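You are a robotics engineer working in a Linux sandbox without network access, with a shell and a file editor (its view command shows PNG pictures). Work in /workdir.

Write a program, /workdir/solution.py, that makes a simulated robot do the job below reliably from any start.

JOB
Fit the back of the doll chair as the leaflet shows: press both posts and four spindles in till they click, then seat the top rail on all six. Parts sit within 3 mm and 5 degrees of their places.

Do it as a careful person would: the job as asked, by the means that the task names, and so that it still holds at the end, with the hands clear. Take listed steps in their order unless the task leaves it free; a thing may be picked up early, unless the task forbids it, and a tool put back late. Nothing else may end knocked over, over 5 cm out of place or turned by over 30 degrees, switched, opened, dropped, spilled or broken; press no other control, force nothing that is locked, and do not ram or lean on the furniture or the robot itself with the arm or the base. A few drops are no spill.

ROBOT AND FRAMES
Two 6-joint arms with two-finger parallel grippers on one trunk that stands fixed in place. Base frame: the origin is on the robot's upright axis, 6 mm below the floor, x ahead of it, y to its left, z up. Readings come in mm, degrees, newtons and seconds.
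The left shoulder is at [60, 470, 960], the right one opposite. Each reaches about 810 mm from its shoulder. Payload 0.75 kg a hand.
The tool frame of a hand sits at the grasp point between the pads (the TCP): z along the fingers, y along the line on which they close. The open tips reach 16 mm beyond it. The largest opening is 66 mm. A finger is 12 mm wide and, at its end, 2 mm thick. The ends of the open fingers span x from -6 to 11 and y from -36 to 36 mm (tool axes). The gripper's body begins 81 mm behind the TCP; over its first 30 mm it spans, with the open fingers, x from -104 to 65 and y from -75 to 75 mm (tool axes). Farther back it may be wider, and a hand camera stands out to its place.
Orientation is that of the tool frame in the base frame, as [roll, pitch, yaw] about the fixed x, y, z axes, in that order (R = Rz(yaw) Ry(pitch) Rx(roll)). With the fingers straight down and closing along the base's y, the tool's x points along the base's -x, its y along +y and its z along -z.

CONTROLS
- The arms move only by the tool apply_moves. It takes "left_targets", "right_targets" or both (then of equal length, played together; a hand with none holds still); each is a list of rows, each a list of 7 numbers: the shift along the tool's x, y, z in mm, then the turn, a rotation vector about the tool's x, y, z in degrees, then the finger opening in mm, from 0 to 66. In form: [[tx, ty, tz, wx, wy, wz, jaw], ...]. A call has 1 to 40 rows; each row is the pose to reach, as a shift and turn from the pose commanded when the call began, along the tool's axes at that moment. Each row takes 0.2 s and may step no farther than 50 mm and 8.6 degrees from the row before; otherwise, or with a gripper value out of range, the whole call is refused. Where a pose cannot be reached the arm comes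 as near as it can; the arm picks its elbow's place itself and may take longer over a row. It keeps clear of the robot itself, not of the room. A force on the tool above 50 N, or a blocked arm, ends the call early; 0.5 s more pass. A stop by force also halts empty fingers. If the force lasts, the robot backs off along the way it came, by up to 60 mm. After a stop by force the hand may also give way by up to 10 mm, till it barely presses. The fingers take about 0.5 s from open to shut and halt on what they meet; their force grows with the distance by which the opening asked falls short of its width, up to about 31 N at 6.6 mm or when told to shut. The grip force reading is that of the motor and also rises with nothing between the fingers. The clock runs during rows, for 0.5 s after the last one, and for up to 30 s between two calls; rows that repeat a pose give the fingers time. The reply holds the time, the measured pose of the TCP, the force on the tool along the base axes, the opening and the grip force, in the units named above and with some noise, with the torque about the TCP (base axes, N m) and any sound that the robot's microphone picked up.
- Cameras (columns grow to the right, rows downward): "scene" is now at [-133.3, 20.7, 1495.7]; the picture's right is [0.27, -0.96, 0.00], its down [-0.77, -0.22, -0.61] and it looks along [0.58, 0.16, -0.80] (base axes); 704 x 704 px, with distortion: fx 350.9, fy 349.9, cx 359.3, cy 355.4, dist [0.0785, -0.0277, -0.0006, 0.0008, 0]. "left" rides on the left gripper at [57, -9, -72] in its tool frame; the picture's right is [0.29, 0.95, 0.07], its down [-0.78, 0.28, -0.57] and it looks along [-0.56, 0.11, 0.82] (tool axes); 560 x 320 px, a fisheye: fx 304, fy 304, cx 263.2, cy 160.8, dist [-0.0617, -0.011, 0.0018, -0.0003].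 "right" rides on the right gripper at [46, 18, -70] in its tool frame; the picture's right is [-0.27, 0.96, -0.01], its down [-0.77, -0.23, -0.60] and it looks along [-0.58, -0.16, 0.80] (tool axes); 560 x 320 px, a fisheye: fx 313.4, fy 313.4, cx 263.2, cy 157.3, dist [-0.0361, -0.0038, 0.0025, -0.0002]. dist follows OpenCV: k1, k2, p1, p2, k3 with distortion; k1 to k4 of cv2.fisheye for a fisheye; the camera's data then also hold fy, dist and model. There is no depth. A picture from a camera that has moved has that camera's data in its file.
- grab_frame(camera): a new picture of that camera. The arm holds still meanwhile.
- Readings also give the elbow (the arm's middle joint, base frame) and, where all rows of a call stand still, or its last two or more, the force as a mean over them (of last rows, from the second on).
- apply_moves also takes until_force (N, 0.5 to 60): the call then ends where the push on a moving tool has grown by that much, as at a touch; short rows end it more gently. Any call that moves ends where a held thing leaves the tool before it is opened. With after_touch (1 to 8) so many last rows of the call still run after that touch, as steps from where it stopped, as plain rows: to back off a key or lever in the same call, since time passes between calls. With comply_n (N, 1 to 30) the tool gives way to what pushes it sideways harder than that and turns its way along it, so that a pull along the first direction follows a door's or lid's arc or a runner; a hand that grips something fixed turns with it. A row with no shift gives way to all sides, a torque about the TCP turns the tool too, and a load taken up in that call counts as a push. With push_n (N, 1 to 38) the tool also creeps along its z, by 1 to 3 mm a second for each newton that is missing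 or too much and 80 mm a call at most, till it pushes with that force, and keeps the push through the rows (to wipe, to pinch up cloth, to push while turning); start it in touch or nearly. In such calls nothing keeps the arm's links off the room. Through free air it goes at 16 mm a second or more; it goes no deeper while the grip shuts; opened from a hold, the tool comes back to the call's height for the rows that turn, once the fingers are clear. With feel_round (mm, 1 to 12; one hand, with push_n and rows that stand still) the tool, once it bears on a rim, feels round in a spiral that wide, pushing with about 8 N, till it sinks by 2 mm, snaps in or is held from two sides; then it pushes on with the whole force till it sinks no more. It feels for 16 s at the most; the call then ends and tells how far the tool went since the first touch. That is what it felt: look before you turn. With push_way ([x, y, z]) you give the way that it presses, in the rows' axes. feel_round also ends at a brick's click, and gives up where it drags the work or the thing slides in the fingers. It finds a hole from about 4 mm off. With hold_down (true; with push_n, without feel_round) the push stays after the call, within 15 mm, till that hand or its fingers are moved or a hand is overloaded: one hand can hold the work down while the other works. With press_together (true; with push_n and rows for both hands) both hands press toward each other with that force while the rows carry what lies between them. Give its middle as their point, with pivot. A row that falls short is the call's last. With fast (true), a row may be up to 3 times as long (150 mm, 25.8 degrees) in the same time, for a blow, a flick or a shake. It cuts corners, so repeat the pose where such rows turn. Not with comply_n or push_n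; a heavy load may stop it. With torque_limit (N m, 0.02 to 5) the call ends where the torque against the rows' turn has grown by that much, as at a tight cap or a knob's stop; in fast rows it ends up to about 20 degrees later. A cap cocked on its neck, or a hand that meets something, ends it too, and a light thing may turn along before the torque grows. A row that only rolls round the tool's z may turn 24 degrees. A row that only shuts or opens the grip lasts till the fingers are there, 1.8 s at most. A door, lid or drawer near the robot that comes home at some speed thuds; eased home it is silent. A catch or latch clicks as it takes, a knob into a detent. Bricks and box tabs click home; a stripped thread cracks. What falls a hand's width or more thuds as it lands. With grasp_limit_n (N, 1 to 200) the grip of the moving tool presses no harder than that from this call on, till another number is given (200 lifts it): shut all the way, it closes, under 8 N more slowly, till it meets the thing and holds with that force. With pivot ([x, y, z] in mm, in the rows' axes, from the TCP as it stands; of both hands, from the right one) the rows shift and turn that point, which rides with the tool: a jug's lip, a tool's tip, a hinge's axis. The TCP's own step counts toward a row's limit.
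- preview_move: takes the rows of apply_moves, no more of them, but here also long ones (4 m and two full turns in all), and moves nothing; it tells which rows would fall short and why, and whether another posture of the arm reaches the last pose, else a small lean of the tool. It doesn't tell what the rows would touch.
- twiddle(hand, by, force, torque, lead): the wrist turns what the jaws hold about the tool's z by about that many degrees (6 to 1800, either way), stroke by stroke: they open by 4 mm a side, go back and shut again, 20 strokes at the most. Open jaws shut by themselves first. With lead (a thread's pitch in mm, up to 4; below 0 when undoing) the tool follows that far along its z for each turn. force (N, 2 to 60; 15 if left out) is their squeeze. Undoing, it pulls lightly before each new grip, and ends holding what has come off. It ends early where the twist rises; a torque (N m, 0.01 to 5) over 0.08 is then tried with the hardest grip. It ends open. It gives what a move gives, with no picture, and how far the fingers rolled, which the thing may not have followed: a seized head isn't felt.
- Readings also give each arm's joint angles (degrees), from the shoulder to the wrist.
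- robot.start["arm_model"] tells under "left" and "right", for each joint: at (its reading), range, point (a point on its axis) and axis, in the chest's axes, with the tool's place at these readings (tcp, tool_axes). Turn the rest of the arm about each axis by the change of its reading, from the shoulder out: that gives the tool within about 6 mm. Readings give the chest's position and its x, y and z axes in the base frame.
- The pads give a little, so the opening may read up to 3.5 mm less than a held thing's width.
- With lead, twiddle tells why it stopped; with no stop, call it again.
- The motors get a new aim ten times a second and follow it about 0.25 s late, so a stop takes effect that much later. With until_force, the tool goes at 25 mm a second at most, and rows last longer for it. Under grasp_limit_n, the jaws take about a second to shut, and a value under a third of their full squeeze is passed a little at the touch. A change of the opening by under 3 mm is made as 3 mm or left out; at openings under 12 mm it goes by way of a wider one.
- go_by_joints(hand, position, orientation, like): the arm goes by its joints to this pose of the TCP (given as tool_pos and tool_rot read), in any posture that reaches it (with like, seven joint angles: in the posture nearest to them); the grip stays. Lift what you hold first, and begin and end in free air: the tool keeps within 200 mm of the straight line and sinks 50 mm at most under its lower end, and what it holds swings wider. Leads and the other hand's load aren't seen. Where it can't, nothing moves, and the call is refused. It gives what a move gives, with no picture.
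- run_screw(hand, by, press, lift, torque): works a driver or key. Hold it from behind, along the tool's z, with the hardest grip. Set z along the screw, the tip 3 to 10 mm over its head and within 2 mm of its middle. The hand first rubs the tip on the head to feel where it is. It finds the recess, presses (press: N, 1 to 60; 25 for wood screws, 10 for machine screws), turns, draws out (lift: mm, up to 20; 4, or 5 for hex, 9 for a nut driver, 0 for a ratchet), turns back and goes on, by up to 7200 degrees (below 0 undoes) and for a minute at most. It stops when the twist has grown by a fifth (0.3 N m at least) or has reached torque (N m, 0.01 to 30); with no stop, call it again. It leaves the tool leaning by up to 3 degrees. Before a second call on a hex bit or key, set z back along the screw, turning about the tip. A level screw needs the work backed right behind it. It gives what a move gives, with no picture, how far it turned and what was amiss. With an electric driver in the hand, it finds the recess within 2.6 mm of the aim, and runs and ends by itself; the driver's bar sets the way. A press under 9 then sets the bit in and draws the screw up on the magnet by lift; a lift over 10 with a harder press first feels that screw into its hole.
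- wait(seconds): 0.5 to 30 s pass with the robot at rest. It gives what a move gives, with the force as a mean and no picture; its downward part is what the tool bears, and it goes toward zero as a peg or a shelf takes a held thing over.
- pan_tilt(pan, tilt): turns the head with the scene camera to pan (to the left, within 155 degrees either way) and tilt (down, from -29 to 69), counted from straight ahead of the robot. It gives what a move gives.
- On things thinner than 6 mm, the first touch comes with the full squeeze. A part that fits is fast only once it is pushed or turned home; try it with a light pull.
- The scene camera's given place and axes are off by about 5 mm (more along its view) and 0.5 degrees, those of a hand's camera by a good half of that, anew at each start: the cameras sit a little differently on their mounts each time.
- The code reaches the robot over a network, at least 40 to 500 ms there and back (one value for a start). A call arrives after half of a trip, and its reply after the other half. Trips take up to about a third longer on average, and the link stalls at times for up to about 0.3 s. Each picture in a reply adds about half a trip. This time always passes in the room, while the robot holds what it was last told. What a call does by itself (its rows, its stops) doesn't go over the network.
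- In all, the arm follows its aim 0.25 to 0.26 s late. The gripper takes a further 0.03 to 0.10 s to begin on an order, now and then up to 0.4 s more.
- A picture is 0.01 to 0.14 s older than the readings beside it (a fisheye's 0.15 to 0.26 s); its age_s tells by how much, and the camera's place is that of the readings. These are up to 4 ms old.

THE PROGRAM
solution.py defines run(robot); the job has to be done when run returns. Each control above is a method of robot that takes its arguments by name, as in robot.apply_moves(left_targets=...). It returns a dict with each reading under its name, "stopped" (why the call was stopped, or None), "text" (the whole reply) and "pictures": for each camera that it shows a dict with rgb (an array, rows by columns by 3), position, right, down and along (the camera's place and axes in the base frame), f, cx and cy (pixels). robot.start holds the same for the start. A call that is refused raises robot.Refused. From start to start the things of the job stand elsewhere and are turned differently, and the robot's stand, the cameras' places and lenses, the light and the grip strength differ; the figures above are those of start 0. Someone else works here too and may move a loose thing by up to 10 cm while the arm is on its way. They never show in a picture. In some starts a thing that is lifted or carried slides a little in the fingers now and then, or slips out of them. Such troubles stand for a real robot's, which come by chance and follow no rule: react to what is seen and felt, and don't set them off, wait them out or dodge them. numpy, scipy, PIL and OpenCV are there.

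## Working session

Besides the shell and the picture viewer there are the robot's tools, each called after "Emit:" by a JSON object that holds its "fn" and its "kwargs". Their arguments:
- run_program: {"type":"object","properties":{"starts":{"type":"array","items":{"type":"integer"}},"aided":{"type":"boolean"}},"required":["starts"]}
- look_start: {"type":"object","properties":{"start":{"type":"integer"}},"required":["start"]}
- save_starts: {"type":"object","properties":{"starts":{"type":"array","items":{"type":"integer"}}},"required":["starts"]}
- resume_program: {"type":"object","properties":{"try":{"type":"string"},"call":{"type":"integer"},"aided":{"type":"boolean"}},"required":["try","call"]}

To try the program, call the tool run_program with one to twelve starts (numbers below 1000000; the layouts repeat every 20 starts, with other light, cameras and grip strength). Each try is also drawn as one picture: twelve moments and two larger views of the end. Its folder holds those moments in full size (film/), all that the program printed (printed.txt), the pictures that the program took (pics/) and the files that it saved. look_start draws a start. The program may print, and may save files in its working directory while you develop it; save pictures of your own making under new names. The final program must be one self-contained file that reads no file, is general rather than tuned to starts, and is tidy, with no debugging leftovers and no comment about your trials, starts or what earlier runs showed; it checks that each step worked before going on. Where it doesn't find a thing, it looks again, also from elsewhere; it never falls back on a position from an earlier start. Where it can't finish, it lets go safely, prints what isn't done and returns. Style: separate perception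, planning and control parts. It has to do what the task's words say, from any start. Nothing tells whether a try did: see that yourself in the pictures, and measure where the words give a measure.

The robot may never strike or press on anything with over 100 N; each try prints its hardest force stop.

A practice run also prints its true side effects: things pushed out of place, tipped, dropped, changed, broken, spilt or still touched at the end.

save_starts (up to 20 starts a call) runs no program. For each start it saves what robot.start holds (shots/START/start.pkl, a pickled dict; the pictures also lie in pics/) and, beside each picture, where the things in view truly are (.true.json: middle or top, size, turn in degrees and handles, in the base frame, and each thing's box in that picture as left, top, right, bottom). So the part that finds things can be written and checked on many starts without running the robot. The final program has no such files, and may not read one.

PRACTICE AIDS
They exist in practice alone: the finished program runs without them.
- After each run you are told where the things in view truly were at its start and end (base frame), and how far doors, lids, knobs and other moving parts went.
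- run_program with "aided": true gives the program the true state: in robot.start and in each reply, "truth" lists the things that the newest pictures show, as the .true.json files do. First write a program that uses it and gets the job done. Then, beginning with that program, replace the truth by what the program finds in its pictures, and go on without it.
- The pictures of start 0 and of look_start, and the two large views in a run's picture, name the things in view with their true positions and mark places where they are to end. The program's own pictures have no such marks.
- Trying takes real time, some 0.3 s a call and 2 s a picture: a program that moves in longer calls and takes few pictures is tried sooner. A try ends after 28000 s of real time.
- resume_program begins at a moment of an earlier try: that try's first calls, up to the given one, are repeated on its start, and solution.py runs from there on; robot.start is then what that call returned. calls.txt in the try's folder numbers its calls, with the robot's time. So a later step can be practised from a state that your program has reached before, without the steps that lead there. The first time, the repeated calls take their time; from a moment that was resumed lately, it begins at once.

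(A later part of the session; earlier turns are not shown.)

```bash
        return np.sqrt(np.linalg.eigvalsh(slopes @ covariance @ slopes.transpose(0, 2, 1)).max())

    def solids(self):
        """All that a picture may show: a body, the frame that carries it and its pose in that frame."""
        same, solids = np.eye(4), []
        for side, arm in self.arms.items():
            solids += [(Body(side + " fingers", finger), side, shift(y=sign * arm.gap / 2))
                       for sign, finger in FINGERS.items()]
            solids += [(Body(side + " hand", block, 2.0), side, same) for block in HAND_BLOCKS]
            solids += [(Body(side + " hand", HAND_CAMERA, 3.0), side + " camera", same),
                       (Body(side + " hand", FOREARM, 10.0), None, arm.kinematics.frames(self.postures[side])[1])]
        if "board" in self.links:
            filled = [part.hole for part in self.parts]
            holes = [hole for index, hole in enumerate(zip(HOLES, HOLE_RADII)) if index not in filled]
            solids += [(Body("seat", SEAT, 0.3, holes), "chair", same), (Body("legs", LEGS, 0.0), "chair", same)]
            solids += [(Body("stand", block, 0.3), "board", same) for block in STAND_BLOCKS]
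            solids += [(Body(part.name, part.shape, 1.0), part.name, same) for part in self.parts]
        return solids

    def fitter(self, camera):
        """A fitter for the camera's latest picture."""
        bodies, frames, places = zip(*(solid for solid in self.solids() if solid[0].name != camera + " hand"))
        places = np.array(places)

        def poses_at(state):
            known = {None: np.eye(4)}
            return (inverse(self.pose(camera + " camera", state, known))
                    @ np.array([self.pose(frame, state, known) for frame in frames]) @ places)

        return ShapeFitter(self.pictures[camera], bodies, poses_at)

    def take_picture(self, camera, data):
        self.pictures[camera] = Picture(data)
        if camera == "scene":
            self.links = {**self.links, "scene camera": (None, self.pictures[camera].told_pose, np.eye(4))}

    def match(self, camera, sought, movable=None, leeway=None):
        """Fits the sought bodies, also supposing that the frame movable has moved by about leeway.

        Takes in the better fit and gives it; gives False if the bodies aren't there, None if they are out of view.
        """
        fitter = self.fitter(camera)
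        fit = fitter.fit(sought, self.state, self.covariance)
        if fit is None or sum(fit.expected.values()) < 25:
            return None
        if movable and (fit.merit < 0.55 * sum(fit.expected.values()) or fit.surprise > 5):
            moved = copy.copy(self)
            moved.loosen(movable, leeway)
            other = fitter.fit(sought, moved.state, moved.covariance)
            if other and other.merit > fit.merit + 4 + 0.05 * abs(fit.merit):
                fit = other
        if sum(fit.found.values()) < 0.5 * sum(fit.expected.values()) or fit.surprise > 40:
            return False
        self.state, self.covariance = fit.state, fit.covariance
        return fit

    def match_kit(self, camera, leave_out=None):
        """Fits the seat and the sticks that stand on the board or in the chair."""
        names = {part.name for part in self.parts if (part.standing or part.fitted) and part is not leave_out}
        return self.match(camera, names | {"seat"}, "board", (8, 8, 0, 0, 0, 2, 0))

    def match_part(self, camera, part):
        return self.match(camera, {part.name}, part.name, part.leeway)


E
sed -i 's/^import itertools/import copy\nimport itertools/' src/10_geometry.py
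cat > src/55_search.py <<'E'
# ======================================================================================
# Perception, part 4: finding things whose places aren't known
# ======================================================================================


class Search:
    """Slides silhouettes over a picture to get first guesses, and lets the fitter choose among them."""

    TILE = 64

    def __init__(self, world, camera):
        self.world, self.camera, self.picture = world, camera, world.pictures[camera]
        self.eye = world.pose(camera + " camera")
        self.paint = ramp(paintness(cv2.GaussianBlur(self.picture.rgb, (0, 0), 0.7)), 0.03, 0.10)

    def on_level(self, pixel, height):
        """The point at this height that the pixel shows, or None."""
        ray = self.eye[:3, :3] @ self.picture.rays([pixel])[0]
        far = (height - self.eye[2, 3]) / min(ray[2], -1e-6)
        return self.eye[:3, 3] + ray * far if 120 < far < 1400 else None

    def outlines(self, clouds, pose):
        view = inverse(self.eye) @ pose
        return [cv2.convexHull(self.picture.project(carry(view, cloud)).astype(np.float32))[:, 0] for cloud in clouds]

    @staticmethod
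    def drawn(outlines, corner, size):
        mask = np.zeros(size[::-1], np.uint8)
        for outline in outlines:
            cv2.fillConvexPoly(mask, np.round((outline - corner) * 8).astype(np.int32), 1, shift=3)
        return mask

    def sweep(self, evidence, clouds, lies):
        """The poses at which the evidence is high inside the clouds' silhouette and low round it, best first.

        lies: pairs of a height and a turn; the level place is searched for.
        """
        border, half, found = 300, self.TILE // 2, []
        padded = np.pad(evidence.astype(np.float32), border + self.TILE)
        for middle in itertools.product(*(range(half, size, self.TILE) for size in self.picture.size)):
            column, row = middle
            if (evidence[row - half:row + half, column - half:column + half] > 0.6).sum() < 20:
                continue
            for height, turn in lies:
                anchor = self.on_level(middle, height)
                if anchor is None:
                    continue
                outlines = self.outlines(clouds, shift(*anchor) @ turn)
                low, high = (f(np.vstack(outlines), axis=0).astype(int) + d for f, d in ((np.min, -5), (np.max, 6)))
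                if np.abs([low - middle, high - middle]).max() > border:
                    continue
                mask = self.drawn(outlines, low, high - low)
                ring = cv2.dilate(mask, np.ones((9, 9), np.uint8)) - mask
                (left, top), (right, bottom) = low + border + half, high + border + 3 * half
                response = cv2.matchTemplate(padded[top:bottom, left:right],
                                             (mask / mask.sum() - ring / ring.sum()).astype(np.float32), cv2.TM_CCORR)
                _, score, _, place = cv2.minMaxLoc(response)
                anchor = self.on_level(np.add(middle, place) - half, height)
                if anchor is not None and score > 0.2:
                    found.append((score, shift(*anchor) @ turn))
        return [pose for _, pose in sorted(found, key=lambda entry: -entry[0])]

    def choose(self, trials, sought):
        """Fits each supposed world and takes over the best one. Tells whether there was any."""
        fits = [(trial.match(self.camera, sought), trial) for trial in trials]
        fits = [(fit.merit, trial) for fit, trial in fits if fit and fit.merit > 0.2 * sum(fit.expected.values())]
        if fits:
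            vars(self.world).update(vars(max(fits, key=lambda entry: entry[0])[1]))
        return bool(fits)

    def find_kit(self, known_height):
        """Finds the board by the seat and the sticks, which ride with it."""
        world = self.world
        parts = [part for part in world.parts if part.standing or part.fitted]
        clouds = [SEAT.corners] + [carry(world.relative(part.name, "board"), part.shape.wire(40))
                                   for part in parts if part.shape.kind == PAINT]
        old = world.pose("board")
        size = sized(np.linalg.norm(old[:3, 0]))
        heights = [old[2, 3]] if known_height else range(740, 1000, 25)
        trials = []
        for pose in self.sweep(self.paint, clouds, [(height, turn_z(yaw) @ size) for height in heights
                                                    for yaw in range(-42, 43, 6)])[:5]:
            trial = copy.copy(world)
            trial.link("board", None, pose, (5, 5, 0.5, 0, 0, 3, 0.002 if known_height else 0.02))
            if not known_height:
                along = np.zeros_like(trial.state)
                along[trial.slots["board"][:3]] = 25 * unit(carry(inverse(pose), self.eye[:3, 3]))
                trial.covariance = trial.covariance + np.outer(along, along)
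            trials.append(trial)
        return self.choose(trials, {part.name for part in parts} | {"seat"})

    def unexplained(self, evidence, part):
        """The evidence, made neutral where known things are."""
        world = self.world
        outlines = [outline for body, frame, place in world.solids()
                    if body.name != part.name and body.shape.kind in (PAINT, CREAM)
                    for outline in self.outlines([body.shape.wire(40)], world.pose(frame) @ place)]
        known = cv2.dilate(self.drawn(outlines, 0, self.picture.size), np.ones((3, 3), np.uint8))
        return np.where(known, 0.4 * evidence, evidence)

    def find_rail(self, rail):
        world, trials = self.world, []
        board = world.pose("board")
        size = sized(np.linalg.norm(board[:3, 0]))
        lies = [(carry(board, (0, 0, level + 15))[2], turn_z(yaw) @ size @ shift(z=-15))
                for level in (BOARD_Z,) for yaw in range(0, 180, 6)]
        for pose in self.sweep(self.unexplained(self.paint, rail), [RAIL.corners], lies)[:5]:
            trial = copy.copy(world)
            trial.place(rail, "board", inverse(board) @ pose, (5, 5, 0.2, 0.1, 0.1, 4), (8, 8, 1, 1, 1, 6))
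            trials.append(trial)
        return self.choose(trials, {rail.name})


def set_out_kit(world):
    """Enters the chair and the sticks in their stands; where the board is remains to be found."""
    world.link("board", None, np.eye(4), np.zeros(7))
    world.link("chair", "board", np.eye(4), (0.4, 0.4, 0, 0, 0, 0.15))
    for number, stand in enumerate(STANDS):
        part = Part(f"post {number + 1}", POST) if number < 2 else Part(f"spindle {number - 1}", SPINDLE)
        world.place(part, "board", shift(*stand), (0.3, 0.3, 0.15, 0.3, 0.3, 0), (3, 3, 1, 3, 3, 0))
        part.standing = True
    rail = Part("top rail", RAIL)
    world.renew(rail.name, np.zeros(6))
    return list(world.parts), rail


E
cat > src/60_plan.py <<'E'
# ======================================================================================
# Planning, part 1: reach, clearance and routes
# ======================================================================================


class Bundle:
    """Several solids, each as points on it and as the planes round it."""

    def __init__(self, solids):
        clouds = [carry(pose, self.wire(shape)) for shape, pose in solids]
        planes = [shape.planes @ inverse(pose) for shape, pose in solids]
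        self.points = np.vstack([np.vstack(clouds).T, np.ones(sum(map(len, clouds)))]).astype(np.float32)
        self.planes = np.vstack(planes)
        self.point_starts = np.cumsum([0, *map(len, clouds)])[:-1]
        self.plane_ends = np.cumsum([*map(len, planes)])[:-1]

    @staticmethod
    @lru_cache(maxsize=None)
    def wire(shape):
        return shape.wire(max(12.0, np.ptp(shape.wire(1e3), axis=0).max() / 10))

    def distances(self, other, pose):
        """From each of these solids to each point of the other bundle, which stands at pose."""
        heights = (self.planes @ pose).astype(np.float32) @ other.points
        return np.array([part.max(axis=0) for part in np.split(heights, self.plane_ends)])

    def gaps(self, other, pose):
        """From each of these solids to the other bundle."""
        mine = np.minimum.reduceat(other.distances(self, inverse(pose)).min(axis=0), self.point_starts)
        return np.minimum(mine, self.distances(other, pose).min(axis=1))


@lru_cache(maxsize=None)
def finger_pair(gap):
    return Bundle([(finger, shift(y=sign * gap / 2)) for sign, finger in FINGERS.items()])


def strain(q):
    """How ill a posture suits fine work: near full stretch, a straight wrist or a joint's end."""
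    return (3 * ramp(-q[2], -55, -22) ** 2 + 3 * ramp(-q[4], -28, -5) ** 2 + 2 * ramp(q[2], 140, 166) ** 2
            + ramp(np.abs(q[[3, 5]]).max(), 80, 168) ** 2 + 3 * ramp(q[1], 58, 68.5) ** 2)


class Room:
    """One arm as it is now known, and what it has to keep clear of."""

    FREE = 22.0
    SWEEP = np.array([12.0, 12.0, 8.0, 3.0, 5.0, 2.0])

    def __init__(self, world, side, leave_out=(), extra=()):
        self.side, self.kinematics = side, world.arms[side].kinematics
        self.base, self.play = world.pose(side + " base"), world.relative(side, side + " joints")
        self.offsets = world.state[world.slots[side + " joints"]]
        self.body = Bundle([(block, np.eye(4)) for block in HAND_BLOCKS]
                           + [(HAND_CAMERA, world.relative(side + " camera", side))])
        self.forearm = Bundle([(FOREARM, np.eye(4))])
        self.gap, held = round(world.arms[side].gap), world.held_by(side)
        self.load = held and Bundle([(held.shape, world.relative(held.name, side))])
        leave_out = {*leave_out, side + " hand", side + " fingers", held and held.name}
        solids = [(body.name, body.shape, world.pose(frame) @ place) for body, frame, place in world.solids()]
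        solids += [("table", block, world.pose("board")) for block in (BOARD, TABLE, LEAFLET_SPACE)]
        solids += [("robot", block, np.eye(4)) for block in ROBOT_BLOCKS]
        solids = [solid for solid in solids if solid[0] not in leave_out] + list(extra)
        self.names = [solid[0] for solid in solids]
        self.obstacles = Bundle([solid[1:] for solid in solids])

    def tool(self, q):
        """The true pose of the tool at these joint readings."""
        return self.base @ self.kinematics.tool(q + self.offsets) @ self.play

    def joints(self, tool):
        """The joint readings at which the tool truly has this pose, or None."""
        q = self.kinematics.joints(inverse(self.base) @ tool @ inverse(self.play))
        return q - self.offsets if q is not None and self.kinematics.allows(q - self.offsets) else None

    def line(self, start, goal):
        """The postures along a straight move of the tool, as far as it can be reached."""
        step, postures = to_twist(inverse(start) @ goal), []
        count = int(max(np.linalg.norm(step[:3]) / 5, np.linalg.norm(step[3:]) / 3)) + 1
        for share in np.arange(1, count + 1) / count:
            q = self.joints(start @ from_twist(step * share))
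            if q is None:
                break
            postures.append(q)
        return postures

    def gaps(self, q, gap):
        """From each obstacle to the fingers, and to the rest of the arm less a margin."""
        tool, elbow = self.tool(q), self.base @ self.kinematics.frames(q + self.offsets)[1]
        return np.array([self.obstacles.gaps(finger_pair(gap), tool),
                         np.minimum(self.obstacles.gaps(self.body, tool) - 6,
                                    self.obstacles.gaps(self.forearm, elbow) - 12)])

    def clearance(self, q):
        least = self.gaps(q, self.gap).min()
        return min(least, self.obstacles.gaps(self.load, self.tool(q)).min()) if self.load else least

    def visit(self, tools, gap):
        """What it costs to work through these tool poses: the strain and a risk for each obstacle, or None."""
        postures = []
        for tool in tools:
            postures.append(self.joints(tool))
            if postures[-1] is None:
                return None
        if np.ptp(postures, axis=0).max() > 70:
            return None
        gaps = np.min([self.gaps(q, gap) for q in postures], axis=0)
        risk = np.where(gaps < -0.5, np.inf, 6 * np.exp(-np.abs(gaps) / 3) + np.exp(-np.abs(gaps) / 12))
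        return np.mean([strain(q) for q in postures]) + strain(postures[0]), risk.sum(axis=0)

    def is_free(self, start, goal, tight):
        """Whether the joints can go straight; near the tight (posture, clearance) ends less room will do."""
        length, gone = np.abs(goal - start) @ self.SWEEP + 1e-6, 0.0
        while gone < length:
            q = start + (goal - start) * gone / length
            place = self.tool(q)[:3, 3]
            need = min(self.FREE, *(room - 2 + 0.15 * np.linalg.norm(place - end) for end, room in tight))
            spare = self.clearance(q) - need
            if spare < 0:
                return False
            gone += max(12.0, 1.5 * spare)
        return True

    def route(self, start, goal):
        """A short free way through the joints' space, as the postures after start, or None."""
        tight = [(self.tool(q)[:3, 3], self.clearance(q)) for q in (start, goal)]
        nodes = [start, goal]
        for q in (start, goal):
            nodes += [self.joints(shift(z=up) @ self.tool(q) @ shift(z=-back))
                      for up, back in ((40, 0), (110, 0), (0, 60), (60, 60), (140, 70))]
        nodes += [start + (goal - start) * share + np.array([0, -rise, fold, 0, 0, 0])
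                  for share in (0, 0.3, 0.7, 1) for rise, fold in ((12, 0), (28, 0), (25, 22), (45, 22))]
        nodes = np.array(nodes[:2] + [q for q in nodes[2:] if q is not None and self.kinematics.allows(q)])
        lengths = np.linalg.norm((nodes[:, None] - nodes) * self.SWEEP, axis=2) + 60
        checked = set()
        while True:
            _, before = dijkstra(lengths, indices=0, return_predecessors=True)
            if before[1] < 0:
                return None
            way = [1]
            while way[0] != 0:
                way.insert(0, before[way[0]])
            for a, b in zip(way, way[1:]):
                if (a, b) not in checked and not self.is_free(nodes[a], nodes[b], tight):
                    lengths[a, b] = lengths[b, a] = np.inf
                    break
                checked.add((a, b))
            else:
                return list(nodes[way[1:]])


# ======================================================================================
# Planning, part 2: grasps, their order, and where the other hand watches from
# ======================================================================================

SIDES = ("left", "right")
OTHER = {"left": "right", "right": "left"}
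PINCH = np.array([2.5, 0.0, 6.5])
OPEN_GAP = {POST: 38, SPINDLE: 36, RAIL: 46}
LIFT = 38.0

# grasp: the pose of the point PINCH between the fingers in the part's frame.
Step = namedtuple("Step", "cost part hole side grasp")


def tool_for(part_pose, grasp):
    return rigid(part_pose @ grasp) @ shift(*-PINCH)


def taking(tool):
    """The tool's poses for picking a part up: at it, before it, and lifted."""
    return [tool, shift(z=15) @ tool @ shift(z=-55), shift(z=LIFT) @ tool]


def fitting(tool, shape):
    """The tool's poses for fitting a part: home, before it with the part, and drawn back without."""
    back = -unit(tool[:3, 2] * [1, 1, 0])
    before = shift(*(15 * back + 40 * UP)) if shape is RAIL else shift(*(60 * back + (TENON + 22) * UP))
    return [tool, before @ tool, tool @ shift(z=-55)]


def seat_of(hole):
    """The place of a stick, or of the rail if hole is None, in the chair's frame."""
    return shift(BACK_X, 0, STICK) if hole is None else shift(*HOLES[hole])


def holes_for(shape):
    return (0, 5) if shape is POST else (1, 2, 3, 4)


def fitting_headings(side):
    return np.array([-10, 0, 7, 14, 21, 30, 42, 55]) * (-1 if side == "left" else 1)


class Choices:
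    """Ways to make one visit; what they cost depends on which obstacles are there by then."""

    def __init__(self, room, visits):
        visits = {key: visit for key, visit in visits.items() if visit}
        self.names, self.keys = room.names, list(visits)
        self.strains = np.array([visit[0] for visit in visits.values()])
        self.risks = np.array([visit[1] for visit in visits.values()])

    def best(self, absent=()):
        if not self.keys:
            return np.inf, None
        costs = self.strains + self.risks[:, [name not in absent for name in self.names]].sum(axis=1)
        return costs.min(), self.keys[costs.argmin()]


class StickPlanner:
    """Chooses the next stick, hole, hand and grasp so that the fingers still fit in for the last one."""

    GRIPS = list(itertools.product((56, 72, 83), (22, 30, 38, 46, 56)))

    def __init__(self, world, parts):
        self.world, self.parts, self.shape = world, parts, parts[0].shape
        filled = [part.hole for part in world.parts]
        self.holes = [hole for hole in holes_for(self.shape) if hole not in filled]
        later = [(hole, self.shape, world.pose("chair") @ seat_of(hole)) for hole in self.holes]
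        self.rooms = {side: Room(world, side, {OTHER[side] + " hand", OTHER[side] + " fingers"}, later)
                      for side in SIDES}
        for method in ("takings", "fittings", "taking_cost", "fitting_cost", "best_step"):
            setattr(self, method, lru_cache(maxsize=None)(getattr(self, method)))

    @staticmethod
    def grasp(grip, heading):
        return shift(z=grip[0]) @ attitude(heading, grip[1])

    def takings(self, side, grip, part):
        room, pose = self.rooms[side], self.world.pose(part.name)
        toward = bearing(-carry(inverse(pose), room.kinematics.shoulder))
        return Choices(room, {heading: room.visit(taking(tool_for(pose, self.grasp(grip, heading))),
                                                  OPEN_GAP[self.shape])
                              for heading in toward + np.array([-50, -30, -15, 0, 15, 30, 50])})

    def fittings(self, side, grip, hole):
        room, pose = self.rooms[side], self.world.pose("chair") @ seat_of(hole)
        return Choices(room, {heading: room.visit(fitting(tool_for(pose, self.grasp(grip, heading)), self.shape),
                                                  round(2 * self.shape.shaft_radius + 4))
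                              for heading in fitting_headings(side)})

    def taking_cost(self, side, grip, part, parts):
        return self.takings(side, grip, part).best({other.name for other in self.parts if other not in parts})

    def fitting_cost(self, side, grip, hole, holes):
        return self.fittings(side, grip, hole).best(holes | {part.name for part in self.parts})[0]

    def best_step(self, parts, holes):
        """The first step of the cheapest way to put these parts into these holes."""
        best = Step(np.inf if parts else 0.0, None, None, None, None)
        for part, hole in itertools.product((part for part in self.parts if part in parts), holes):
            rest = min(self.best_step(parts - {part}, holes - {hole}).cost, 100.0 * len(parts))
            for side, grip in itertools.product(SIDES, self.GRIPS):
                cost, heading = self.taking_cost(side, grip, part, parts - {part})
                cost += rest + (grip[0] - 56) / 25 + ((grip[1] - 48) / 22) ** 2
                if cost < best.cost:
                    cost += self.fitting_cost(side, grip, hole, holes)
                if cost < best.cost:
                    best = Step(cost, part, hole, side, self.grasp(grip, heading))
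        return best

    def next_step(self):
        step = self.best_step(frozenset(self.parts), frozenset(self.holes))
        return step if step.part else None


def plan_rail(world, rail):
    """The best hand and grasp for taking the rail and for seating it, or None."""
    steps = []
    for side in SIDES:
        room = Room(world, side, {OTHER[side] + " hand", OTHER[side] + " fingers", rail.name})
        for dip, along in itertools.product(range(24, 91, 6), (0, 12, 24, 36, 48)):
            grasps = {way: turn_z(way) @ shift(-along, 0, 27 - along / 10) @ attitude(0, dip) for way in (90, -90)}
            take, way = Choices(room, {way: room.visit(taking(tool_for(world.pose(rail.name), grasp)), OPEN_GAP[RAIL])
                                       for way, grasp in grasps.items()}).best()
            home = world.pose("chair") @ seat_of(None)
            seat, _ = Choices(room, {way: room.visit(fitting(tool_for(home, grasp), RAIL), 30)
                                     for way, grasp in grasps.items()}).best()
            if take + seat < np.inf:
                steps.append(Step(take + seat + along / 8 + ((dip - 55) / 30) ** 2, rail, None, side, grasps[way]))
    return min(steps, key=lambda step: step.cost, default=None)


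def plan_seating(world, step):
    """The held part's final pose in the chair's frame that suits the grasp as it has turned out, or None."""
    room, part = Room(world, step.side, {OTHER[step.side] + " hand", OTHER[step.side] + " fingers"}), step.part
    hold = world.relative(step.side, part.name)
    turns = (0, 180) if part.shape is RAIL else fitting_headings(step.side) + 90 - bearing(hold[:3, 1])
    home = world.pose("chair") @ seat_of(step.hole)
    cost, turn = Choices(room, {turn: room.visit(fitting(rigid(home @ turn_z(turn) @ hold), part.shape), room.gap)
                                for turn in turns}).best()
    return seat_of(step.hole) @ turn_z(turn) if cost < np.inf else None


def lookouts(world, room, target, distances, least):
    """Free postures from which a hand's camera sees the target between the open fingers."""
    lens = world.relative(room.side + " camera", room.side)[:3, 3]
    sight, toward = unit(np.array([5.0, 0.0, 17.0]) - lens), bearing(target - room.kinematics.shoulder)
    for heading, dip in itertools.product(toward + np.arange(-72, 73, 18), (32, 44, 58, 74)):
        for distance in distances:
            q = room.joints(shift(*target) @ attitude(heading, dip) @ shift(*-(lens + distance * sight)))
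            if q is not None and strain(q) < 3 and room.gaps(q, 66).min() > least:
                yield q
                break


def plan_watch(world, side, part, points, keep_free):
    """Postures from which the free hand would best measure points of a part against the chair, best first.

    keep_free: tool poses that the working hand is yet to take.
    """
    later = [("later", block, tool) for tool in keep_free for block in HAND_BLOCKS]
    room, slopes = Room(world, side, extra=later), world.slopes(part.name, "chair", points)
    target = carry(world.pose(part.name), np.mean(points, axis=0)) + (-15 if part.shape is RAIL else 25) * UP
    sought = {other.name for other in world.parts if other.fitted} | {"seat", part.name}

    def cost(q):
        there = copy.copy(world)
        there.move_arm(side, q)
        left = there.fitter(side).foresee(sought, there.state, there.covariance)
        return world.doubt(slopes, left) * (1 + 0.05 * strain(q))

    return sorted(lookouts(world, room, target, (160, 185, 215, 250, 300, 360), 18), key=cost)


E
cat > src/70_arm.py <<'E'
# ======================================================================================
# Control, part 1: one arm
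# ======================================================================================


class Trouble(Exception):
    """A step didn't go as planned."""


class Arm:
    """Drives an arm by its joints and makes up for the lag of its soft, sticky joints."""

    GIVE = np.array([0.1, 0.31, 0.13, 0.0, 0.0, 0.0])  # degrees for each N m

    def __init__(self, robot, side, report):
        self.robot, self.side, self.report = robot, side, report
        self.kinematics = Kinematics(side)
        self.read(robot.start)
        self.command, self.jaw = None, self.gap
        self.lag = np.array([(0, 0.2), (0, 1.1), (0.3, 0.6), (0, 0.3), (0.25, 0.35), (0, 0.3)])
        self.lag_covariance = np.array([np.eye(2) * s ** 2 for s in (0.1, 0.5, 0.3, 0.1, 0.2, 0.1)])

    def read(self, reply):
        side = self.side
        self.tool = shift(*reply[side + "_tool_pos"])
        self.tool[:3, :3] = Rotation.from_euler("xyz", reply[side + "_tool_rot"], degrees=True).as_matrix()
        coarse, fine = np.delete(reply[side + "_joint angles"], 2), self.kinematics.joints(self.tool)
        self.q = coarse if fine is None or np.abs(fine - coarse).max() > 3 else fine
        self.gap = reply[side + "_finger_gap"]
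        self.force = np.array(reply.get(side + "_mean force", reply[side + "_contact_force"]))

    def jump(self, q):
        """Goes to a posture by the robot's own means, which also makes the commanded pose known."""
        tool = self.kinematics.tool(q)
        reply = self.robot.go_by_joints(
            hand=self.side, position=tool[:3, 3].tolist(), like=np.insert(q, 2, 0).tolist(),
            orientation=Rotation.from_matrix(tool[:3, :3]).as_euler("xyz", degrees=True).tolist())
        self.finish(reply, q)

    def finish(self, reply, command):
        self.read(reply)
        self.command = self.q if reply["stopped"] else command
        self.report(reply)
        if reply["stopped"]:
            raise Trouble(reply["stopped"])

    def play(self, commands):
        """Commands a row for each posture."""
        for first in range(0, len(commands), 40):
            chunk = commands[first:first + 40]
            back = inverse(self.kinematics.tool(self.command))
            rows = [to_twist(back @ self.kinematics.tool(q)).tolist() + [float(self.jaw)] for q in chunk]
            self.finish(self.robot.apply_moves(**{self.side + "_targets": rows}), chunk[-1])

    def steps(self, start, goal):
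        """Postures up to goal that are each within one row of the one before."""
        step = to_twist(inverse(self.kinematics.tool(start)) @ self.kinematics.tool(goal))
        if np.linalg.norm(step[:3]) < 48 and np.linalg.norm(step[3:]) < 7.5 and np.abs(goal - start).max() < 14:
            return [goal]
        return self.steps(start, (start + goal) / 2) + self.steps((start + goal) / 2, goal)

    @staticmethod
    def sag(q):
        return np.array([0, 1.0 + 0.018 * q[1], 0, 0, 0, 0])

    def follow(self, path, touching=False):
        """Passes through the postures, each commanded ahead by the lag that is to be expected there."""
        start, last, lag, commands = self.q, self.q, self.q - self.command, [self.command]
        for q in path:
            middle, friction = self.lag[:, 0] + self.sag(q), self.lag[:, 1]
            way = np.clip(np.clip((middle - lag) / friction, -1, 1) + (q - last) / 0.06, -1, 1)
            lag, last = middle - way * friction, q
            commands += self.steps(commands[-1], q - lag)
        self.play(commands[1:] + commands[-1:])
        if not touching:
            self.learn_lag(way, np.abs(self.q - start).max())

    def learn_lag(self, way, travel):
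        """A small Kalman filter for each joint's droop and friction."""
        self.lag_covariance[:, 0, 0] += np.array([0.02, 0.06, 0.05, 0.03, 0.05, 0.03]) ** 2 * (0.5 + travel / 3)
        for joint in np.flatnonzero(np.abs(way) == 1):
            slope, covariance = np.array([1, -way[joint]]), self.lag_covariance[joint]
            noise = (0.12, 0.12, 0.15, 0.5, 0.2, 0.5)[joint]
            gain = covariance @ slope / (slope @ covariance @ slope + noise ** 2)
            miss = (self.q - self.command - self.sag(self.q))[joint] - slope @ self.lag[joint]
            self.lag[joint] += gain * np.clip(miss, -1, 1)
            covariance -= np.outer(gain, slope @ covariance)
        self.lag_covariance[:, 1, 1] += 0.02 ** 2
        self.lag[:, 1] = np.clip(self.lag[:, 1], 0.05, 3.0)

    def glide(self, postures, pace, touching=False):
        """Moves through the postures at pace degrees a row, easing in and out."""
        postures = np.array([self.q, *postures])
        weights = (1, 1, 0.8, 0.35, 0.6, 0.35)
        along = np.r_[0, np.cumsum(np.abs(np.diff(postures, axis=0) * weights).max(axis=1) + 1e-6)]
        ease = np.cumsum(np.minimum(0.2 * 2.0 ** np.arange(500), pace))
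        ease = ease[ease < along[-1] / 2]
        stations = np.r_[ease, along[-1] / 2, along[-1] - ease[::-1], along[-1]]
        self.follow(np.array([np.interp(stations, along, column) for column in postures.T]).T, touching)

    def lean(self, change, push):
        """Presses down with about push newtons while the joints turn by change; with neither, it relaxes."""
        lag = self.lag[:, 0] + self.sag(self.q) - np.clip(change / 0.1, -1, 1) * self.lag[:, 1]
        torques = -push * np.degrees(self.kinematics.jacobian(self.q, self.tool[:3, 3])[2]) / 1000
        commands = self.steps(self.command, self.q + change - lag + self.GIVE * torques)
        self.play(commands + commands[-1:] * 2)

    def relax(self):
        self.lean(np.zeros(6), 0.0)

    def grip(self, jaw):
        self.jaw = jaw
        self.play([self.command] * 2)


E
cat > src/80_job.py <<'E'
# ======================================================================================
# Control, part 2: looking and moving
# ======================================================================================


class Worker:
    """The robot's two arms and three cameras, tied to what is known of the world."""

    HOMES = {"left": shift(330, 340, 1110) @ attitude(-35, 65), "right": shift(330, -340, 1110) @ attitude(35, 65)}

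    def __init__(self, robot):
        self.robot, self.sounds = robot, []
        self.arms = {side: Arm(robot, side, self.report) for side in SIDES}
        self.world = World(self.arms, robot.start["pictures"])

    def report(self, reply):
        self.sounds += [line for line in reply["text"].splitlines() if line.startswith("heard")]
        for side, arm in self.arms.items():
            arm.read(reply)
            self.world.move_arm(side, arm.q)

    def photograph(self, camera):
        self.world.take_picture(camera, self.robot.grab_frame(camera=camera)["pictures"][camera])

    def look(self, camera, part=None):
        """Takes a picture and fits the kit, then the part. Gives the last fit."""
        self.photograph(camera)
        fit = self.world.match_kit(camera, part)
        return self.world.match_part(camera, part) if part else fit

    def travel(self, side, q):
        """Goes to a posture through free air."""
        arm = self.arms[side]
        route = None if q is None else Room(self.world, side).route(arm.q, q)
        if route is None:
            raise Trouble(f"no free way for the {side} arm")
        arm.glide(route, 3.8)
        self.allow_for_sliding(side, 1.0)

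    def travel_to(self, side, tool):
        self.travel(side, Room(self.world, side).joints(tool))

    def go_home(self, side):
        arm = self.arms[side]
        home = arm.kinematics.joints(self.HOMES[side])
        if np.abs(arm.q - home).max() > 5:
            self.travel(side, home)

    def slide(self, side, tool, pace=1.2, touching=False):
        """Moves the tool in a straight line."""
        postures = Room(self.world, side).line(self.world.pose(side), tool)
        if not postures:
            raise Trouble(f"the {side} arm is at the end of its reach")
        self.arms[side].glide(postures, pace, touching)
        self.allow_for_sliding(side, 2.0 if touching else 0.3)

    def allow_for_sliding(self, side, amount):
        held = self.world.held_by(side)
        if held:
            self.world.loosen(held.name, amount * np.array([0.4, 0.1, 0.4, 0.3, 1.0, 0.3]))

    def settle(self, side, tool, points, tolerance, tries=8):
        """Corrects the arm till the points, given in the tool's frame, are level within tolerance."""
        q = Room(self.world, side).joints(tool)
        for attempt in range(tries):
            miss = carry(tool, points) - carry(self.world.pose(side), points)
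            if q is None or (np.linalg.norm(miss[:, :2], axis=1).max() < tolerance * (1 + attempt / tries)
                             and np.abs(miss[:, 2]).max() < 1.6):
                break
            self.arms[side].follow([q])

    def watch(self, side, part, points, keep_free=()):
        """Brings the free hand to where it sees the points best, and looks."""
        arm = self.arms[side]
        if arm.gap < 60:
            arm.grip(66)
        room = Room(self.world, side)
        for q in plan_watch(self.world, side, part, points, keep_free)[:4]:
            route = room.route(arm.q, q)
            if route:
                arm.glide(route, 3.8)
                return self.look(side, part)
        return None


# ======================================================================================
# Control, part 3: the job
# ======================================================================================


class Job(Worker):
    def __init__(self, robot):
        super().__init__(robot)
        for side in SIDES:
            self.world.match(side, {side + " fingers"})
        self.sticks, self.rail = set_out_kit(self.world)

    def survey(self):
        """Finds the kit from the head, then measures it, and each arm against it, with the hands' cameras."""
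        world = self.world
        for side, arm in self.arms.items():
            arm.jump(arm.kinematics.joints(self.HOMES[side]))
        self.photograph("scene")
        if not Search(world, "scene").find_kit(known_height=False):
            raise Trouble("the chair is not to be seen")
        Search(world, "scene").find_rail(self.rail)
        for side in reversed(SIDES):
            postures = lookouts(world, Room(world, side), carry(world.pose("chair"), (0, 0, 0)), (260, 300, 350), 70)
            self.travel(side, min(postures, key=lambda q: strain(q) + abs(q[3]) / 90, default=None))
            self.photograph(side)
            world.match(side, {side + " fingers"})
            world.match_kit(side)
            self.go_home(side)

    def take(self, step):
        world, side, part, arm = self.world, step.side, step.part, self.arms[step.side]

        def poses():
            return taking(tool_for(world.pose(part.name), step.grasp))

        self.go_home(OTHER[side])
        arm.grip(OPEN_GAP[part.shape])
        self.travel_to(side, poses()[1])
        if not self.look(side, part):
            raise Trouble(f"{part.name} is not where it was")
        self.slide(side, poses()[0] @ shift(z=-8), 1.8)
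        if not self.look(side, part):
            raise Trouble(f"{part.name} is not between the fingers")
        self.slide(side, poses()[0])
        self.settle(side, poses()[0], [PINCH], 1.0, 4)
        arm.grip(0)
        if arm.gap < 5:
            raise Trouble(f"the fingers missed {part.name}")
        world.place(part, side, world.relative(part.name, side), (0.8, 1.0, 0.8, 1.0, 1.0, 1.0),
                    (5, 0.5, 5, 3, 10, 3), about=shift(*PINCH))
        self.slide(side, shift(z=LIFT) @ world.pose(side), 0.8, touching=True)
        world.loosen("board", (0.3, 0.3, 0, 0, 0, 0.08, 0))
        if not self.look(side, part):
            raise Trouble(f"{part.name} is not seen in the hand")

    def bring(self, step):
        """Carries the held part to just over its place and measures it there. Gives that place."""
        world, side, part = self.world, step.side, step.part
        seat = plan_seating(world, step)
        if seat is None:
            raise Trouble(f"{part.name} sits too askew in the hand")
        self.travel_to(side, fitting(self.holding(step, seat, 0), part.shape)[1])
        self.look(side, part)
        self.slide(side, self.holding(step, seat, TENON + 8))
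        self.look(side, part)
        for _ in range(3):
            self.watch(OTHER[side], part, self.mates(part), fitting(self.holding(step, seat, 0), part.shape)[::2])
            if world.doubt(world.slopes(part.name, "chair", self.mates(part))) < 0.45:
                break
        return seat

    @staticmethod
    def mates(part):
        """The points of a part that have to meet their counterparts."""
        return (HOLES[[0, 5]] * [0, 1, 0]) if part.shape is RAIL else np.array([[0, 0, -TENON]])

    def holding(self, step, seat, height, offset=(0, 0)):
        """The tool's pose that holds the part this high over its seat."""
        world = self.world
        return rigid(world.pose("chair") @ shift(*offset, height) @ seat @ world.relative(step.side, step.part.name))

    def misses(self, part, seat):
        """How far the part's mating points are from their places, in the chair's frame."""
        return carry(self.world.relative(part.name, "chair"), self.mates(part)) - carry(seat, self.mates(part))

    def enter(self, step, seat):
        """Lowers the part into its place; if it lands on a rim, lifts it and aims again."""
        world, side, part, watcher = self.world, step.side, step.part, OTHER[step.side]
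        for offset in ((0, 0), (0, 0), (0.9, 0), (-0.9, 0), (0, 0.9), (0, -0.9)):
            self.slide(side, self.holding(step, seat, TENON + 2.5, offset), 0.5)
            for _ in range(3):
                points = carry(world.relative(part.name, side), self.mates(part))
                self.settle(side, self.holding(step, seat, TENON + 2.5, offset), points, 0.5)
                self.look(watcher, part)
                if np.linalg.norm(self.misses(part, seat)[:, :2] - offset, axis=1).max() < 0.9:
                    break
            self.slide(side, self.holding(step, seat, 2.0, offset), 0.3, touching=True)
            self.look(watcher, part)
            if self.misses(part, seat)[:, 2].max() < 7:
                return
            self.slide(side, shift(z=TENON + 4 - self.misses(part, seat)[:, 2].min()) @ world.pose(side), 0.5, True)
            self.look(side, part)
            self.watch(watcher, part, self.mates(part), fitting(self.holding(step, seat, 0), part.shape)[::2])
        raise Trouble(f"{part.name} doesn't go in")

    def press(self, side, tool, most):
        """Presses down harder and harder, keeping the tool over its place. Tells whether a click was heard."""
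        arm, room, heard = self.arms[side], Room(self.world, side), len(self.sounds)
        for push in range(4, most + 1, 3):
            q = room.joints(shift(z=self.world.pose(side)[2, 3] - 1.5 - tool[2, 3]) @ tool)
            if q is None:
                break
            arm.lean(q - arm.q, push)
            if len(self.sounds) > heard or self.world.pose(side)[2, 3] < tool[2, 3] - 4:
                break
        arm.relax()
        self.allow_for_sliding(side, 2.0)
        self.world.loosen("board", (0.3, 0.3, 0, 0, 0, 0.08, 0))
        self.world.loosen("chair", (0.3, 0.3, 0, 0, 0, 0.15))
        return any("snap" in sound or "click" in sound for sound in self.sounds[heard:])

    def let_go(self, step, seat):
        world, arm, part = self.world, self.arms[step.side], step.part
        arm.grip(arm.gap + (12 if part.shape is RAIL else 4.5))
        world.place(part, "chair", seat, (0.2, 0.2, 0.5, 0.3, 0.3, 0.2), (1, 1, 4, 3, 3, 1))
        part.hole = step.hole
        self.slide(step.side, world.pose(step.side) @ shift(z=-55), 1.5)

    def fit_part(self, step):
        self.take(step)
        seat = self.bring(step)
        self.enter(step, seat)
        clicked = self.press(step.side, self.holding(step, seat, 0), 25)
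        self.let_go(step, seat)
        self.look(OTHER[step.side], step.part)
        step.part.fitted = clicked
        if not clicked:
            raise Trouble(f"{step.part.name} didn't click")

    def work(self):
        self.survey()
        for shape in (POST, SPINDLE):
            while parts := [part for part in self.sticks if part.shape is shape and not part.fitted]:
                self.fit_part(StickPlanner(self.world, parts).next_step())
        self.fit_part(plan_rail(self.world, self.rail))
        for side in SIDES:
            self.go_home(side)


def run(robot):
    Job(robot).work()
E
cat > dev/b1.py <<'E'
# offline: kit search on start pictures + planning on true layouts
from lib import *
from a5 import jigpose
class FR:
    def __init__(s,k): s.start=pickle.load(open(f'/workdir/shots/{k}/start.pkl','rb'))
def truerail(k): return [x for x in json.load(open(f'/workdir/shots/{k}/pics/000_scene.true.json'))['things'] if x['name']=='top rail'][0]
def trueworld(k):
    j=Job(FR(k));w=j.world;t=truejig(k);w.link('board',None,jigpose(t),(.3,.3,.3,0,0,.1,.001));r=truerail(k);p=carry(inverse(jigpose(t)),r['centre'])
    w.place(j.rail,'board',shift(p[0],p[1],BOARD_Z)@turn_z(r['yaw']-90-t[3]),np.zeros(6),None)
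    for h,a in j.arms.items():a.q=a.kinematics.joints(j.HOMES[h]);w.move_arm(h,a.q)
    return j
if __name__=='__main__':
  for k in eval(sys.argv[2]):
    if sys.argv[1]=='find':
        j=Job(FR(k));w=j.world;t=time.time();ok=Search(w,'scene').find_kit(False);t1=time.time();ok2=ok and Search(w,'scene').find_rail(j.rail);B=w.pose('board');r=truerail(k)
        print(k,ok,np.r_[B[:3,3],bearing(B[:3,0]),np.linalg.norm(B[:3,0])]-truejig(k),ok2 and (carry(w.relative('top rail','board'),[0,0,19])-carry(inverse(jigpose(truejig(k))),r['centre']),round(wrapped(bearing(w.pose('top rail')[:3,1])-r['yaw'],180),1)),round(t1-t,1),round(time.time()-t1,1),flush=True)
    else:
        j=trueworld(k);w=j.world;out=[];t=time.time()
        for shape in (POST,POST,SPINDLE,SPINDLE,SPINDLE,SPINDLE,RAIL):
            st=plan_rail(w,j.rail) if shape is RAIL else StickPlanner(w,[p for p in j.sticks if p.shape is shape and not p.fitted]).next_step()
            if st is None:out.append('NONE');break
            T=tool_for(w.pose(st.part.name),st.grasp);w.place(st.part,st.side,inverse(T)@w.pose(st.part.name),np.zeros(6),None);j.arms[st.side].gap=20 if shape is RAIL else 12
            seat=plan_seating(w,st);hd=bearing((seat@st.grasp)[:3,1])-90
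            w.place(st.part,'chair',seat,np.zeros(6),None);st.part.hole=st.hole;st.part.fitted=True
            out.append(f"{st.side[0].upper()}{st.part.name[-1]}>{st.hole} z{st.grasp[2,3]:.0f} d{angle_between(st.grasp[:3,2],UP)-90:.0f} h{hd:.0f} c{st.cost:.0f}")
        print(k,' | '.join(out),round(time.time()-t),flush=True)
E
cd dev; export OMP_NUM_THREADS=1 OPENBLAS_NUM_THREADS=1; (python b1.py find "range(20)" > /tmp/f.txt 2>&1 &) ; timeout 500 python b1.py plan "range(20)"; cat /tmp/f.txt
```

```text
   TIP [  0.11   0.06 -12.34] lean [-0.51 -0.27] doubt 0.6
   TIP [-0.92  0.13 10.58] lean [0.38 0.19] doubt 0.41
   TIP [-0.4  -0.18  2.69] lean [ 0.01 -0.35] doubt 0.45
   TIP [ -0.33  -0.63 -11.02] lean [ 0.26 -0.24] doubt 0.9
   TIP [ -0.85  -0.44 -12.07] lean [ 0.77 -0.34] doubt 1.12
   TIP [ -0.03   0.09 -12.  ] lean [ 0.1  -0.08] doubt 0.23
   TIP [ 0.14 -3.84 14.52] lean [-0.55  0.65] doubt 0.31
   TIP [-0.45 -0.29  2.47] lean [-0.02  0.17] doubt 0.34
   TIP [ -0.51  -0.36 -11.29] lean [-0.21  0.58] doubt 0.87
   TIP [ -1.22  -0.73 -12.16] lean [0.61 0.06] doubt 1.12
   TIP [ -0.12   0.02 -12.34] lean [0.1  0.07] doubt 0.25
   TIP [-0.66 -1.26  7.97] lean [-0.25  0.12] doubt 0.32
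   TIP [-0.15  0.54  1.06] lean [ 0.23 -0.44] doubt 0.35
   TIP [ -0.98  -0.77 -10.95] lean [0.29 0.33] doubt 0.91
   TIP [ -1.74  -1.4  -11.93] lean [0.85 0.48] doubt 1.16
   TIP [ -0.11   0.02 -12.31] lean [-0.02  0.04] doubt 0.25
0 L1>5 z56 d56 h-30 c2 | L2>0 z56 d56 h-55 c1 | L1>4 z83 d56 h-42 c19 | L3>3 z83 d56 h-55 c16 | L2>2 z72 d38 h-21 c12 | L4>1 z83 d38 h-7 c8 | Ll>None z27 d66 h-90 c2 5
1 L1>5 z56 d46 h-42 c1 | L2>0 z56 d56 h-55 c0 | R4>1 z56 d38 h21 c17 | R2>2 z83 d56 h55 c14 | R3>3 z56 d38 h21 c11 | L1>4 z83 d30 h0 c8 | Ll>None z27 d36 h-90 c5 6
2 L1>5 z56 d56 h-14 c2 | L2>0 z56 d56 h-55 c1 | L1>4 z72 d38 h-21 c16 | L3>3 z83 d56 h-55 c14 | L2>2 z72 d38 h-21 c10 | L4>1 z83 d38 h-7 c7 | Ll>None z27 d66 h-90 c2 5
3 L1>5 z56 d38 h-42 c2 | L2>0 z56 d56 h-30 c0 | R1>1 z56 d38 h14 c17 | R2>2 z83 d56 h55 c14 | R4>3 z72 d46 h30 c11 | R3>4 z83 d38 h7 c7 | Ll>None z26 d36 h-90 c7 4
4 L1>5 z56 d56 h-30 c1 | L2>0 z56 d56 h-30 c0 | L1>1 z56 d38 h10 c16 | R4>2 z72 d46 h42 c14 | R3>3 z56 d38 h30 c10 | L2>4 z83 d30 h0 c7 | Ll>None z27 d54 h-90 c2 6
5 L1>5 z56 d38 h-55 c2 | L2>0 z56 d56 h-55 c0 | R2>1 z83 d56 h55 c19 | R4>2 z83 d56 h55 c16 | R3>3 z56 d46 h30 c13 | L1>4 z72 d22 h0 c9 | NONE 5
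6 L1>5 z56 d56 h-42 c1 | L2>0 z56 d56 h-30 c0 | L1>1 z56 d38 h10 c21 | L3>2 z83 d46 h10 c18 | R4>3 z56 d30 h30 c12 | L2>4 z83 d30 h0 c7 | Ll>None z27 d42 h-90 c3 5
7 L1>5 z56 d56 h-30 c1 | L2>0 z56 d56 h-30 c1 | R2>1 z56 d38 h30 c19 | R4>2 z56 d38 h30 c15 | R3>3 z56 d38 h30 c12 | L1>4 z83 d30 h-0 c8 | Ll>None z27 d66 h-90 c3 6
8 L1>5 z56 d56 h-14 c1 | L2>0 z56 d56 h-55 c1 | L1>4 z72 d56 h-42 c19 | L3>3 z83 d56 h-55 c16 | L2>2 z56 d38 h-14 c13 | L4>1 z83 d30 h0 c9 | Ll>None z27 d78 h-90 c2 5
9 L1>5 z56 d56 h-30 c1 | L2>0 z56 d56 h-55 c0 | L1>1 z56 d38 h10 c19 | R2>2 z56 d30 h30 c16 | R4>3 z56 d30 h21 c11 | R3>4 z83 d30 h7 c8 | Ll>None z27 d60 h-90 c2 5
10 L1>5 z56 d56 h-14 c2 | L2>0 z56 d56 h-30 c1 | R2>1 z72 d38 h30 c19 | R4>2 z72 d46 h42 c15 | R3>3 z56 d46 h30 c12 | L1>4 z83 d30 h0 c8 | Ll>None z27 d72 h-90 c2 6
11 L1>5 z56 d56 h-14 c1 | L2>0 z56 d56 h-55 c1 | L1>1 z56 d38 h10 c18 | R4>2 z56 d38 h30 c15 | R3>3 z56 d38 h30 c11 | L2>4 z83 d30 h0 c8 | Ll>None z27 d66 h-90 c2 6
12 L1>5 z56 d46 h-30 c1 | L2>0 z56 d56 h-21 c0 | L1>1 z56 d38 h10 c22 | R4>2 z72 d30 h42 c19 | R3>3 z56 d30 h30 c13 | L2>4 z83 d30 h0 c8 | NONE 4
13 L1>5 z56 d46 h-55 c1 | L2>0 z56 d56 h-55 c0 | R2>1 z56 d30 h21 c19 | R4>2 z56 d38 h30 c16 | R1>3 z56 d38 h21 c12 | R3>4 z83 d30 h0 c9 | Ll>None z27 d48 h-90 c7 5
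14 L1>5 z56 d56 h-42 c1 | L2>0 z56 d56 h-55 c0 | R4>1 z56 d38 h21 c18 | R2>2 z72 d46 h42 c15 | R3>3 z56 d38 h21 c11 | L1>4 z83 d30 h0 c8 | Ll>None z27 d60 h-90 c4 6
15 L1>5 z56 d46 h-42 c1 | L2>0 z56 d56 h-55 c0 | R4>1 z72 d46 h30 c19 | R2>2 z83 d56 h55 c16 | R3>3 z56 d46 h30 c12 | L1>4 z83 d30 h0 c8 | Ll>None z27 d42 h-90 c4 6
16 L1>5 z56 d56 h-30 c4 | L2>0 z56 d56 h-30 c1 | L1>4 z83 d56 h-42 c19 | L2>3 z83 d56 h-55 c16 | L3>2 z83 d46 h-21 c13 | L4>1 z83 d38 h-7 c8 | Ll>None z27 d66 h-90 c2 6
17 L1>5 z56 d56 h-42 c1 | L2>0 z56 d56 h-55 c0 | L1>1 z56 d38 h10 c18 | R2>2 z56 d38 h30 c14 | R4>3 z56 d46 h30 c10 | R3>4 z83 d30 h0 c7 | Ll>None z27 d54 h-90 c4 5
18 L1>5 z56 d56 h-42 c1 | L2>0 z56 d56 h-55 c0 | R4>1 z72 d56 h42 c19 | R2>2 z83 d56 h55 c16 | R3>3 z56 d46 h30 c13 | R1>4 z83 d30 h-0 c9 | Ll>None z27 d54 h-90 c3 6
19 L1>5 z56 d56 h-42 c1 | L2>0 z56 d56 h-55 c1 | L1>1 z83 d38 h10 c18 | R2>2 z56 d38 h30 c15 | R4>3 z56 d38 h21 c11 | R3>4 z83 d30 h-0 c8 | Ll>None z27 d54 h-90 c3 5
0 True [-20.64   0.02  21.78   0.06  -0.02] (array([-0.26,  0.1 , -0.54]), np.float64(0.4)) 5.4 0.4
1 True [-22.62   0.55  25.66   0.21  -0.03] (array([ 0.53, -0.35, -0.57]), np.float64(0.3)) 4.7 0.3
2 True [-39.93  -7.49  40.9    0.15  -0.06] (array([-1.36, -0.62, -0.02]), np.float64(0.6)) 4.9 0.4
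3 True [-9.72  5.95 23.51 -0.06 -0.04] (array([0.55, 0.65, 0.36]), np.float64(0.4)) 5.7 0.4
4 True [-18.3   -1.62  17.08  -0.49  -0.03] (array([-0.73, -0.81,  0.05]), np.float64(-0.1)) 5.2 0.4
5 True [ 21.38  -4.08 -22.7   -0.65   0.04] (array([ 2.1 , -2.07, -0.48]), np.float64(-2.3)) 4.9 0.4
6 True [-6.9  -0.22  4.21 -0.16 -0.01] (array([-1.08, -0.99, -0.71]), np.float64(-0.0)) 4.4 0.4
7 True [ 0.77 -0.82 -6.86 -0.27  0.01] (array([-0.79, -0.16, -0.61]), np.float64(0.1)) 4.9 0.4
8 True [ 12.61  -5.2  -13.92  -0.41   0.01] (array([-0.6 , -0.07, -0.37]), np.float64(-0.0)) 5.0 0.4
9 True [-14.36  -1.47   9.56  -0.5   -0.02] (array([-1.13, -0.02, -0.44]), np.float64(-0.5)) 6.0 0.4
10 True [  5.    -0.15 -11.18   0.4    0.  ] (array([-1.55, -0.14, -0.74]), np.float64(0.5)) 4.7 0.4
11 True [-4.85 -0.48  4.52  0.09 -0.01] (array([-0.33, -0.41, -0.46]), np.float64(0.4)) 4.7 0.4
12 True [ 18.59   2.42 -27.95  -0.12   0.02] (array([-1.82, -0.67, -0.47]), np.float64(0.3)) 3.7 0.4
13 True [0.19 1.1  4.59 0.66 0.  ] (array([-1.22, -0.17,  0.39]), np.float64(0.2)) 3.9 0.3
14 True [  9.05  -5.73 -13.36  -0.24  -0.  ] (array([ 0.39, -1.77, -0.08]), np.float64(-0.8)) 3.5 0.4
15 True [-4.28  4.46 -0.2  -0.43 -0.  ] (array([-0.99, -0.03,  0.39]), np.float64(-0.9)) 3.5 0.3
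16 True [ -5.83  -5.02 -10.87  -0.07   0.  ] (array([-1.23,  0.11, -0.7 ]), np.float64(-0.3)) 4.5 0.3
17 True [-29.39   1.33  23.48   0.26  -0.04] (array([ 0.54, -0.85, -0.49]), np.float64(0.4)) 3.6 0.4
18 True [ 19.77  -2.42 -26.94  -0.12   0.02] (array([-0.31, -0.7 ,  0.63]), np.float64(-0.3)) 4.7 0.3
19 True [-24.37   1.1   25.45   0.03  -0.04] (array([-0.77, -0.74, -0.41]), np.float64(0.3)) 4.0 0.3
```

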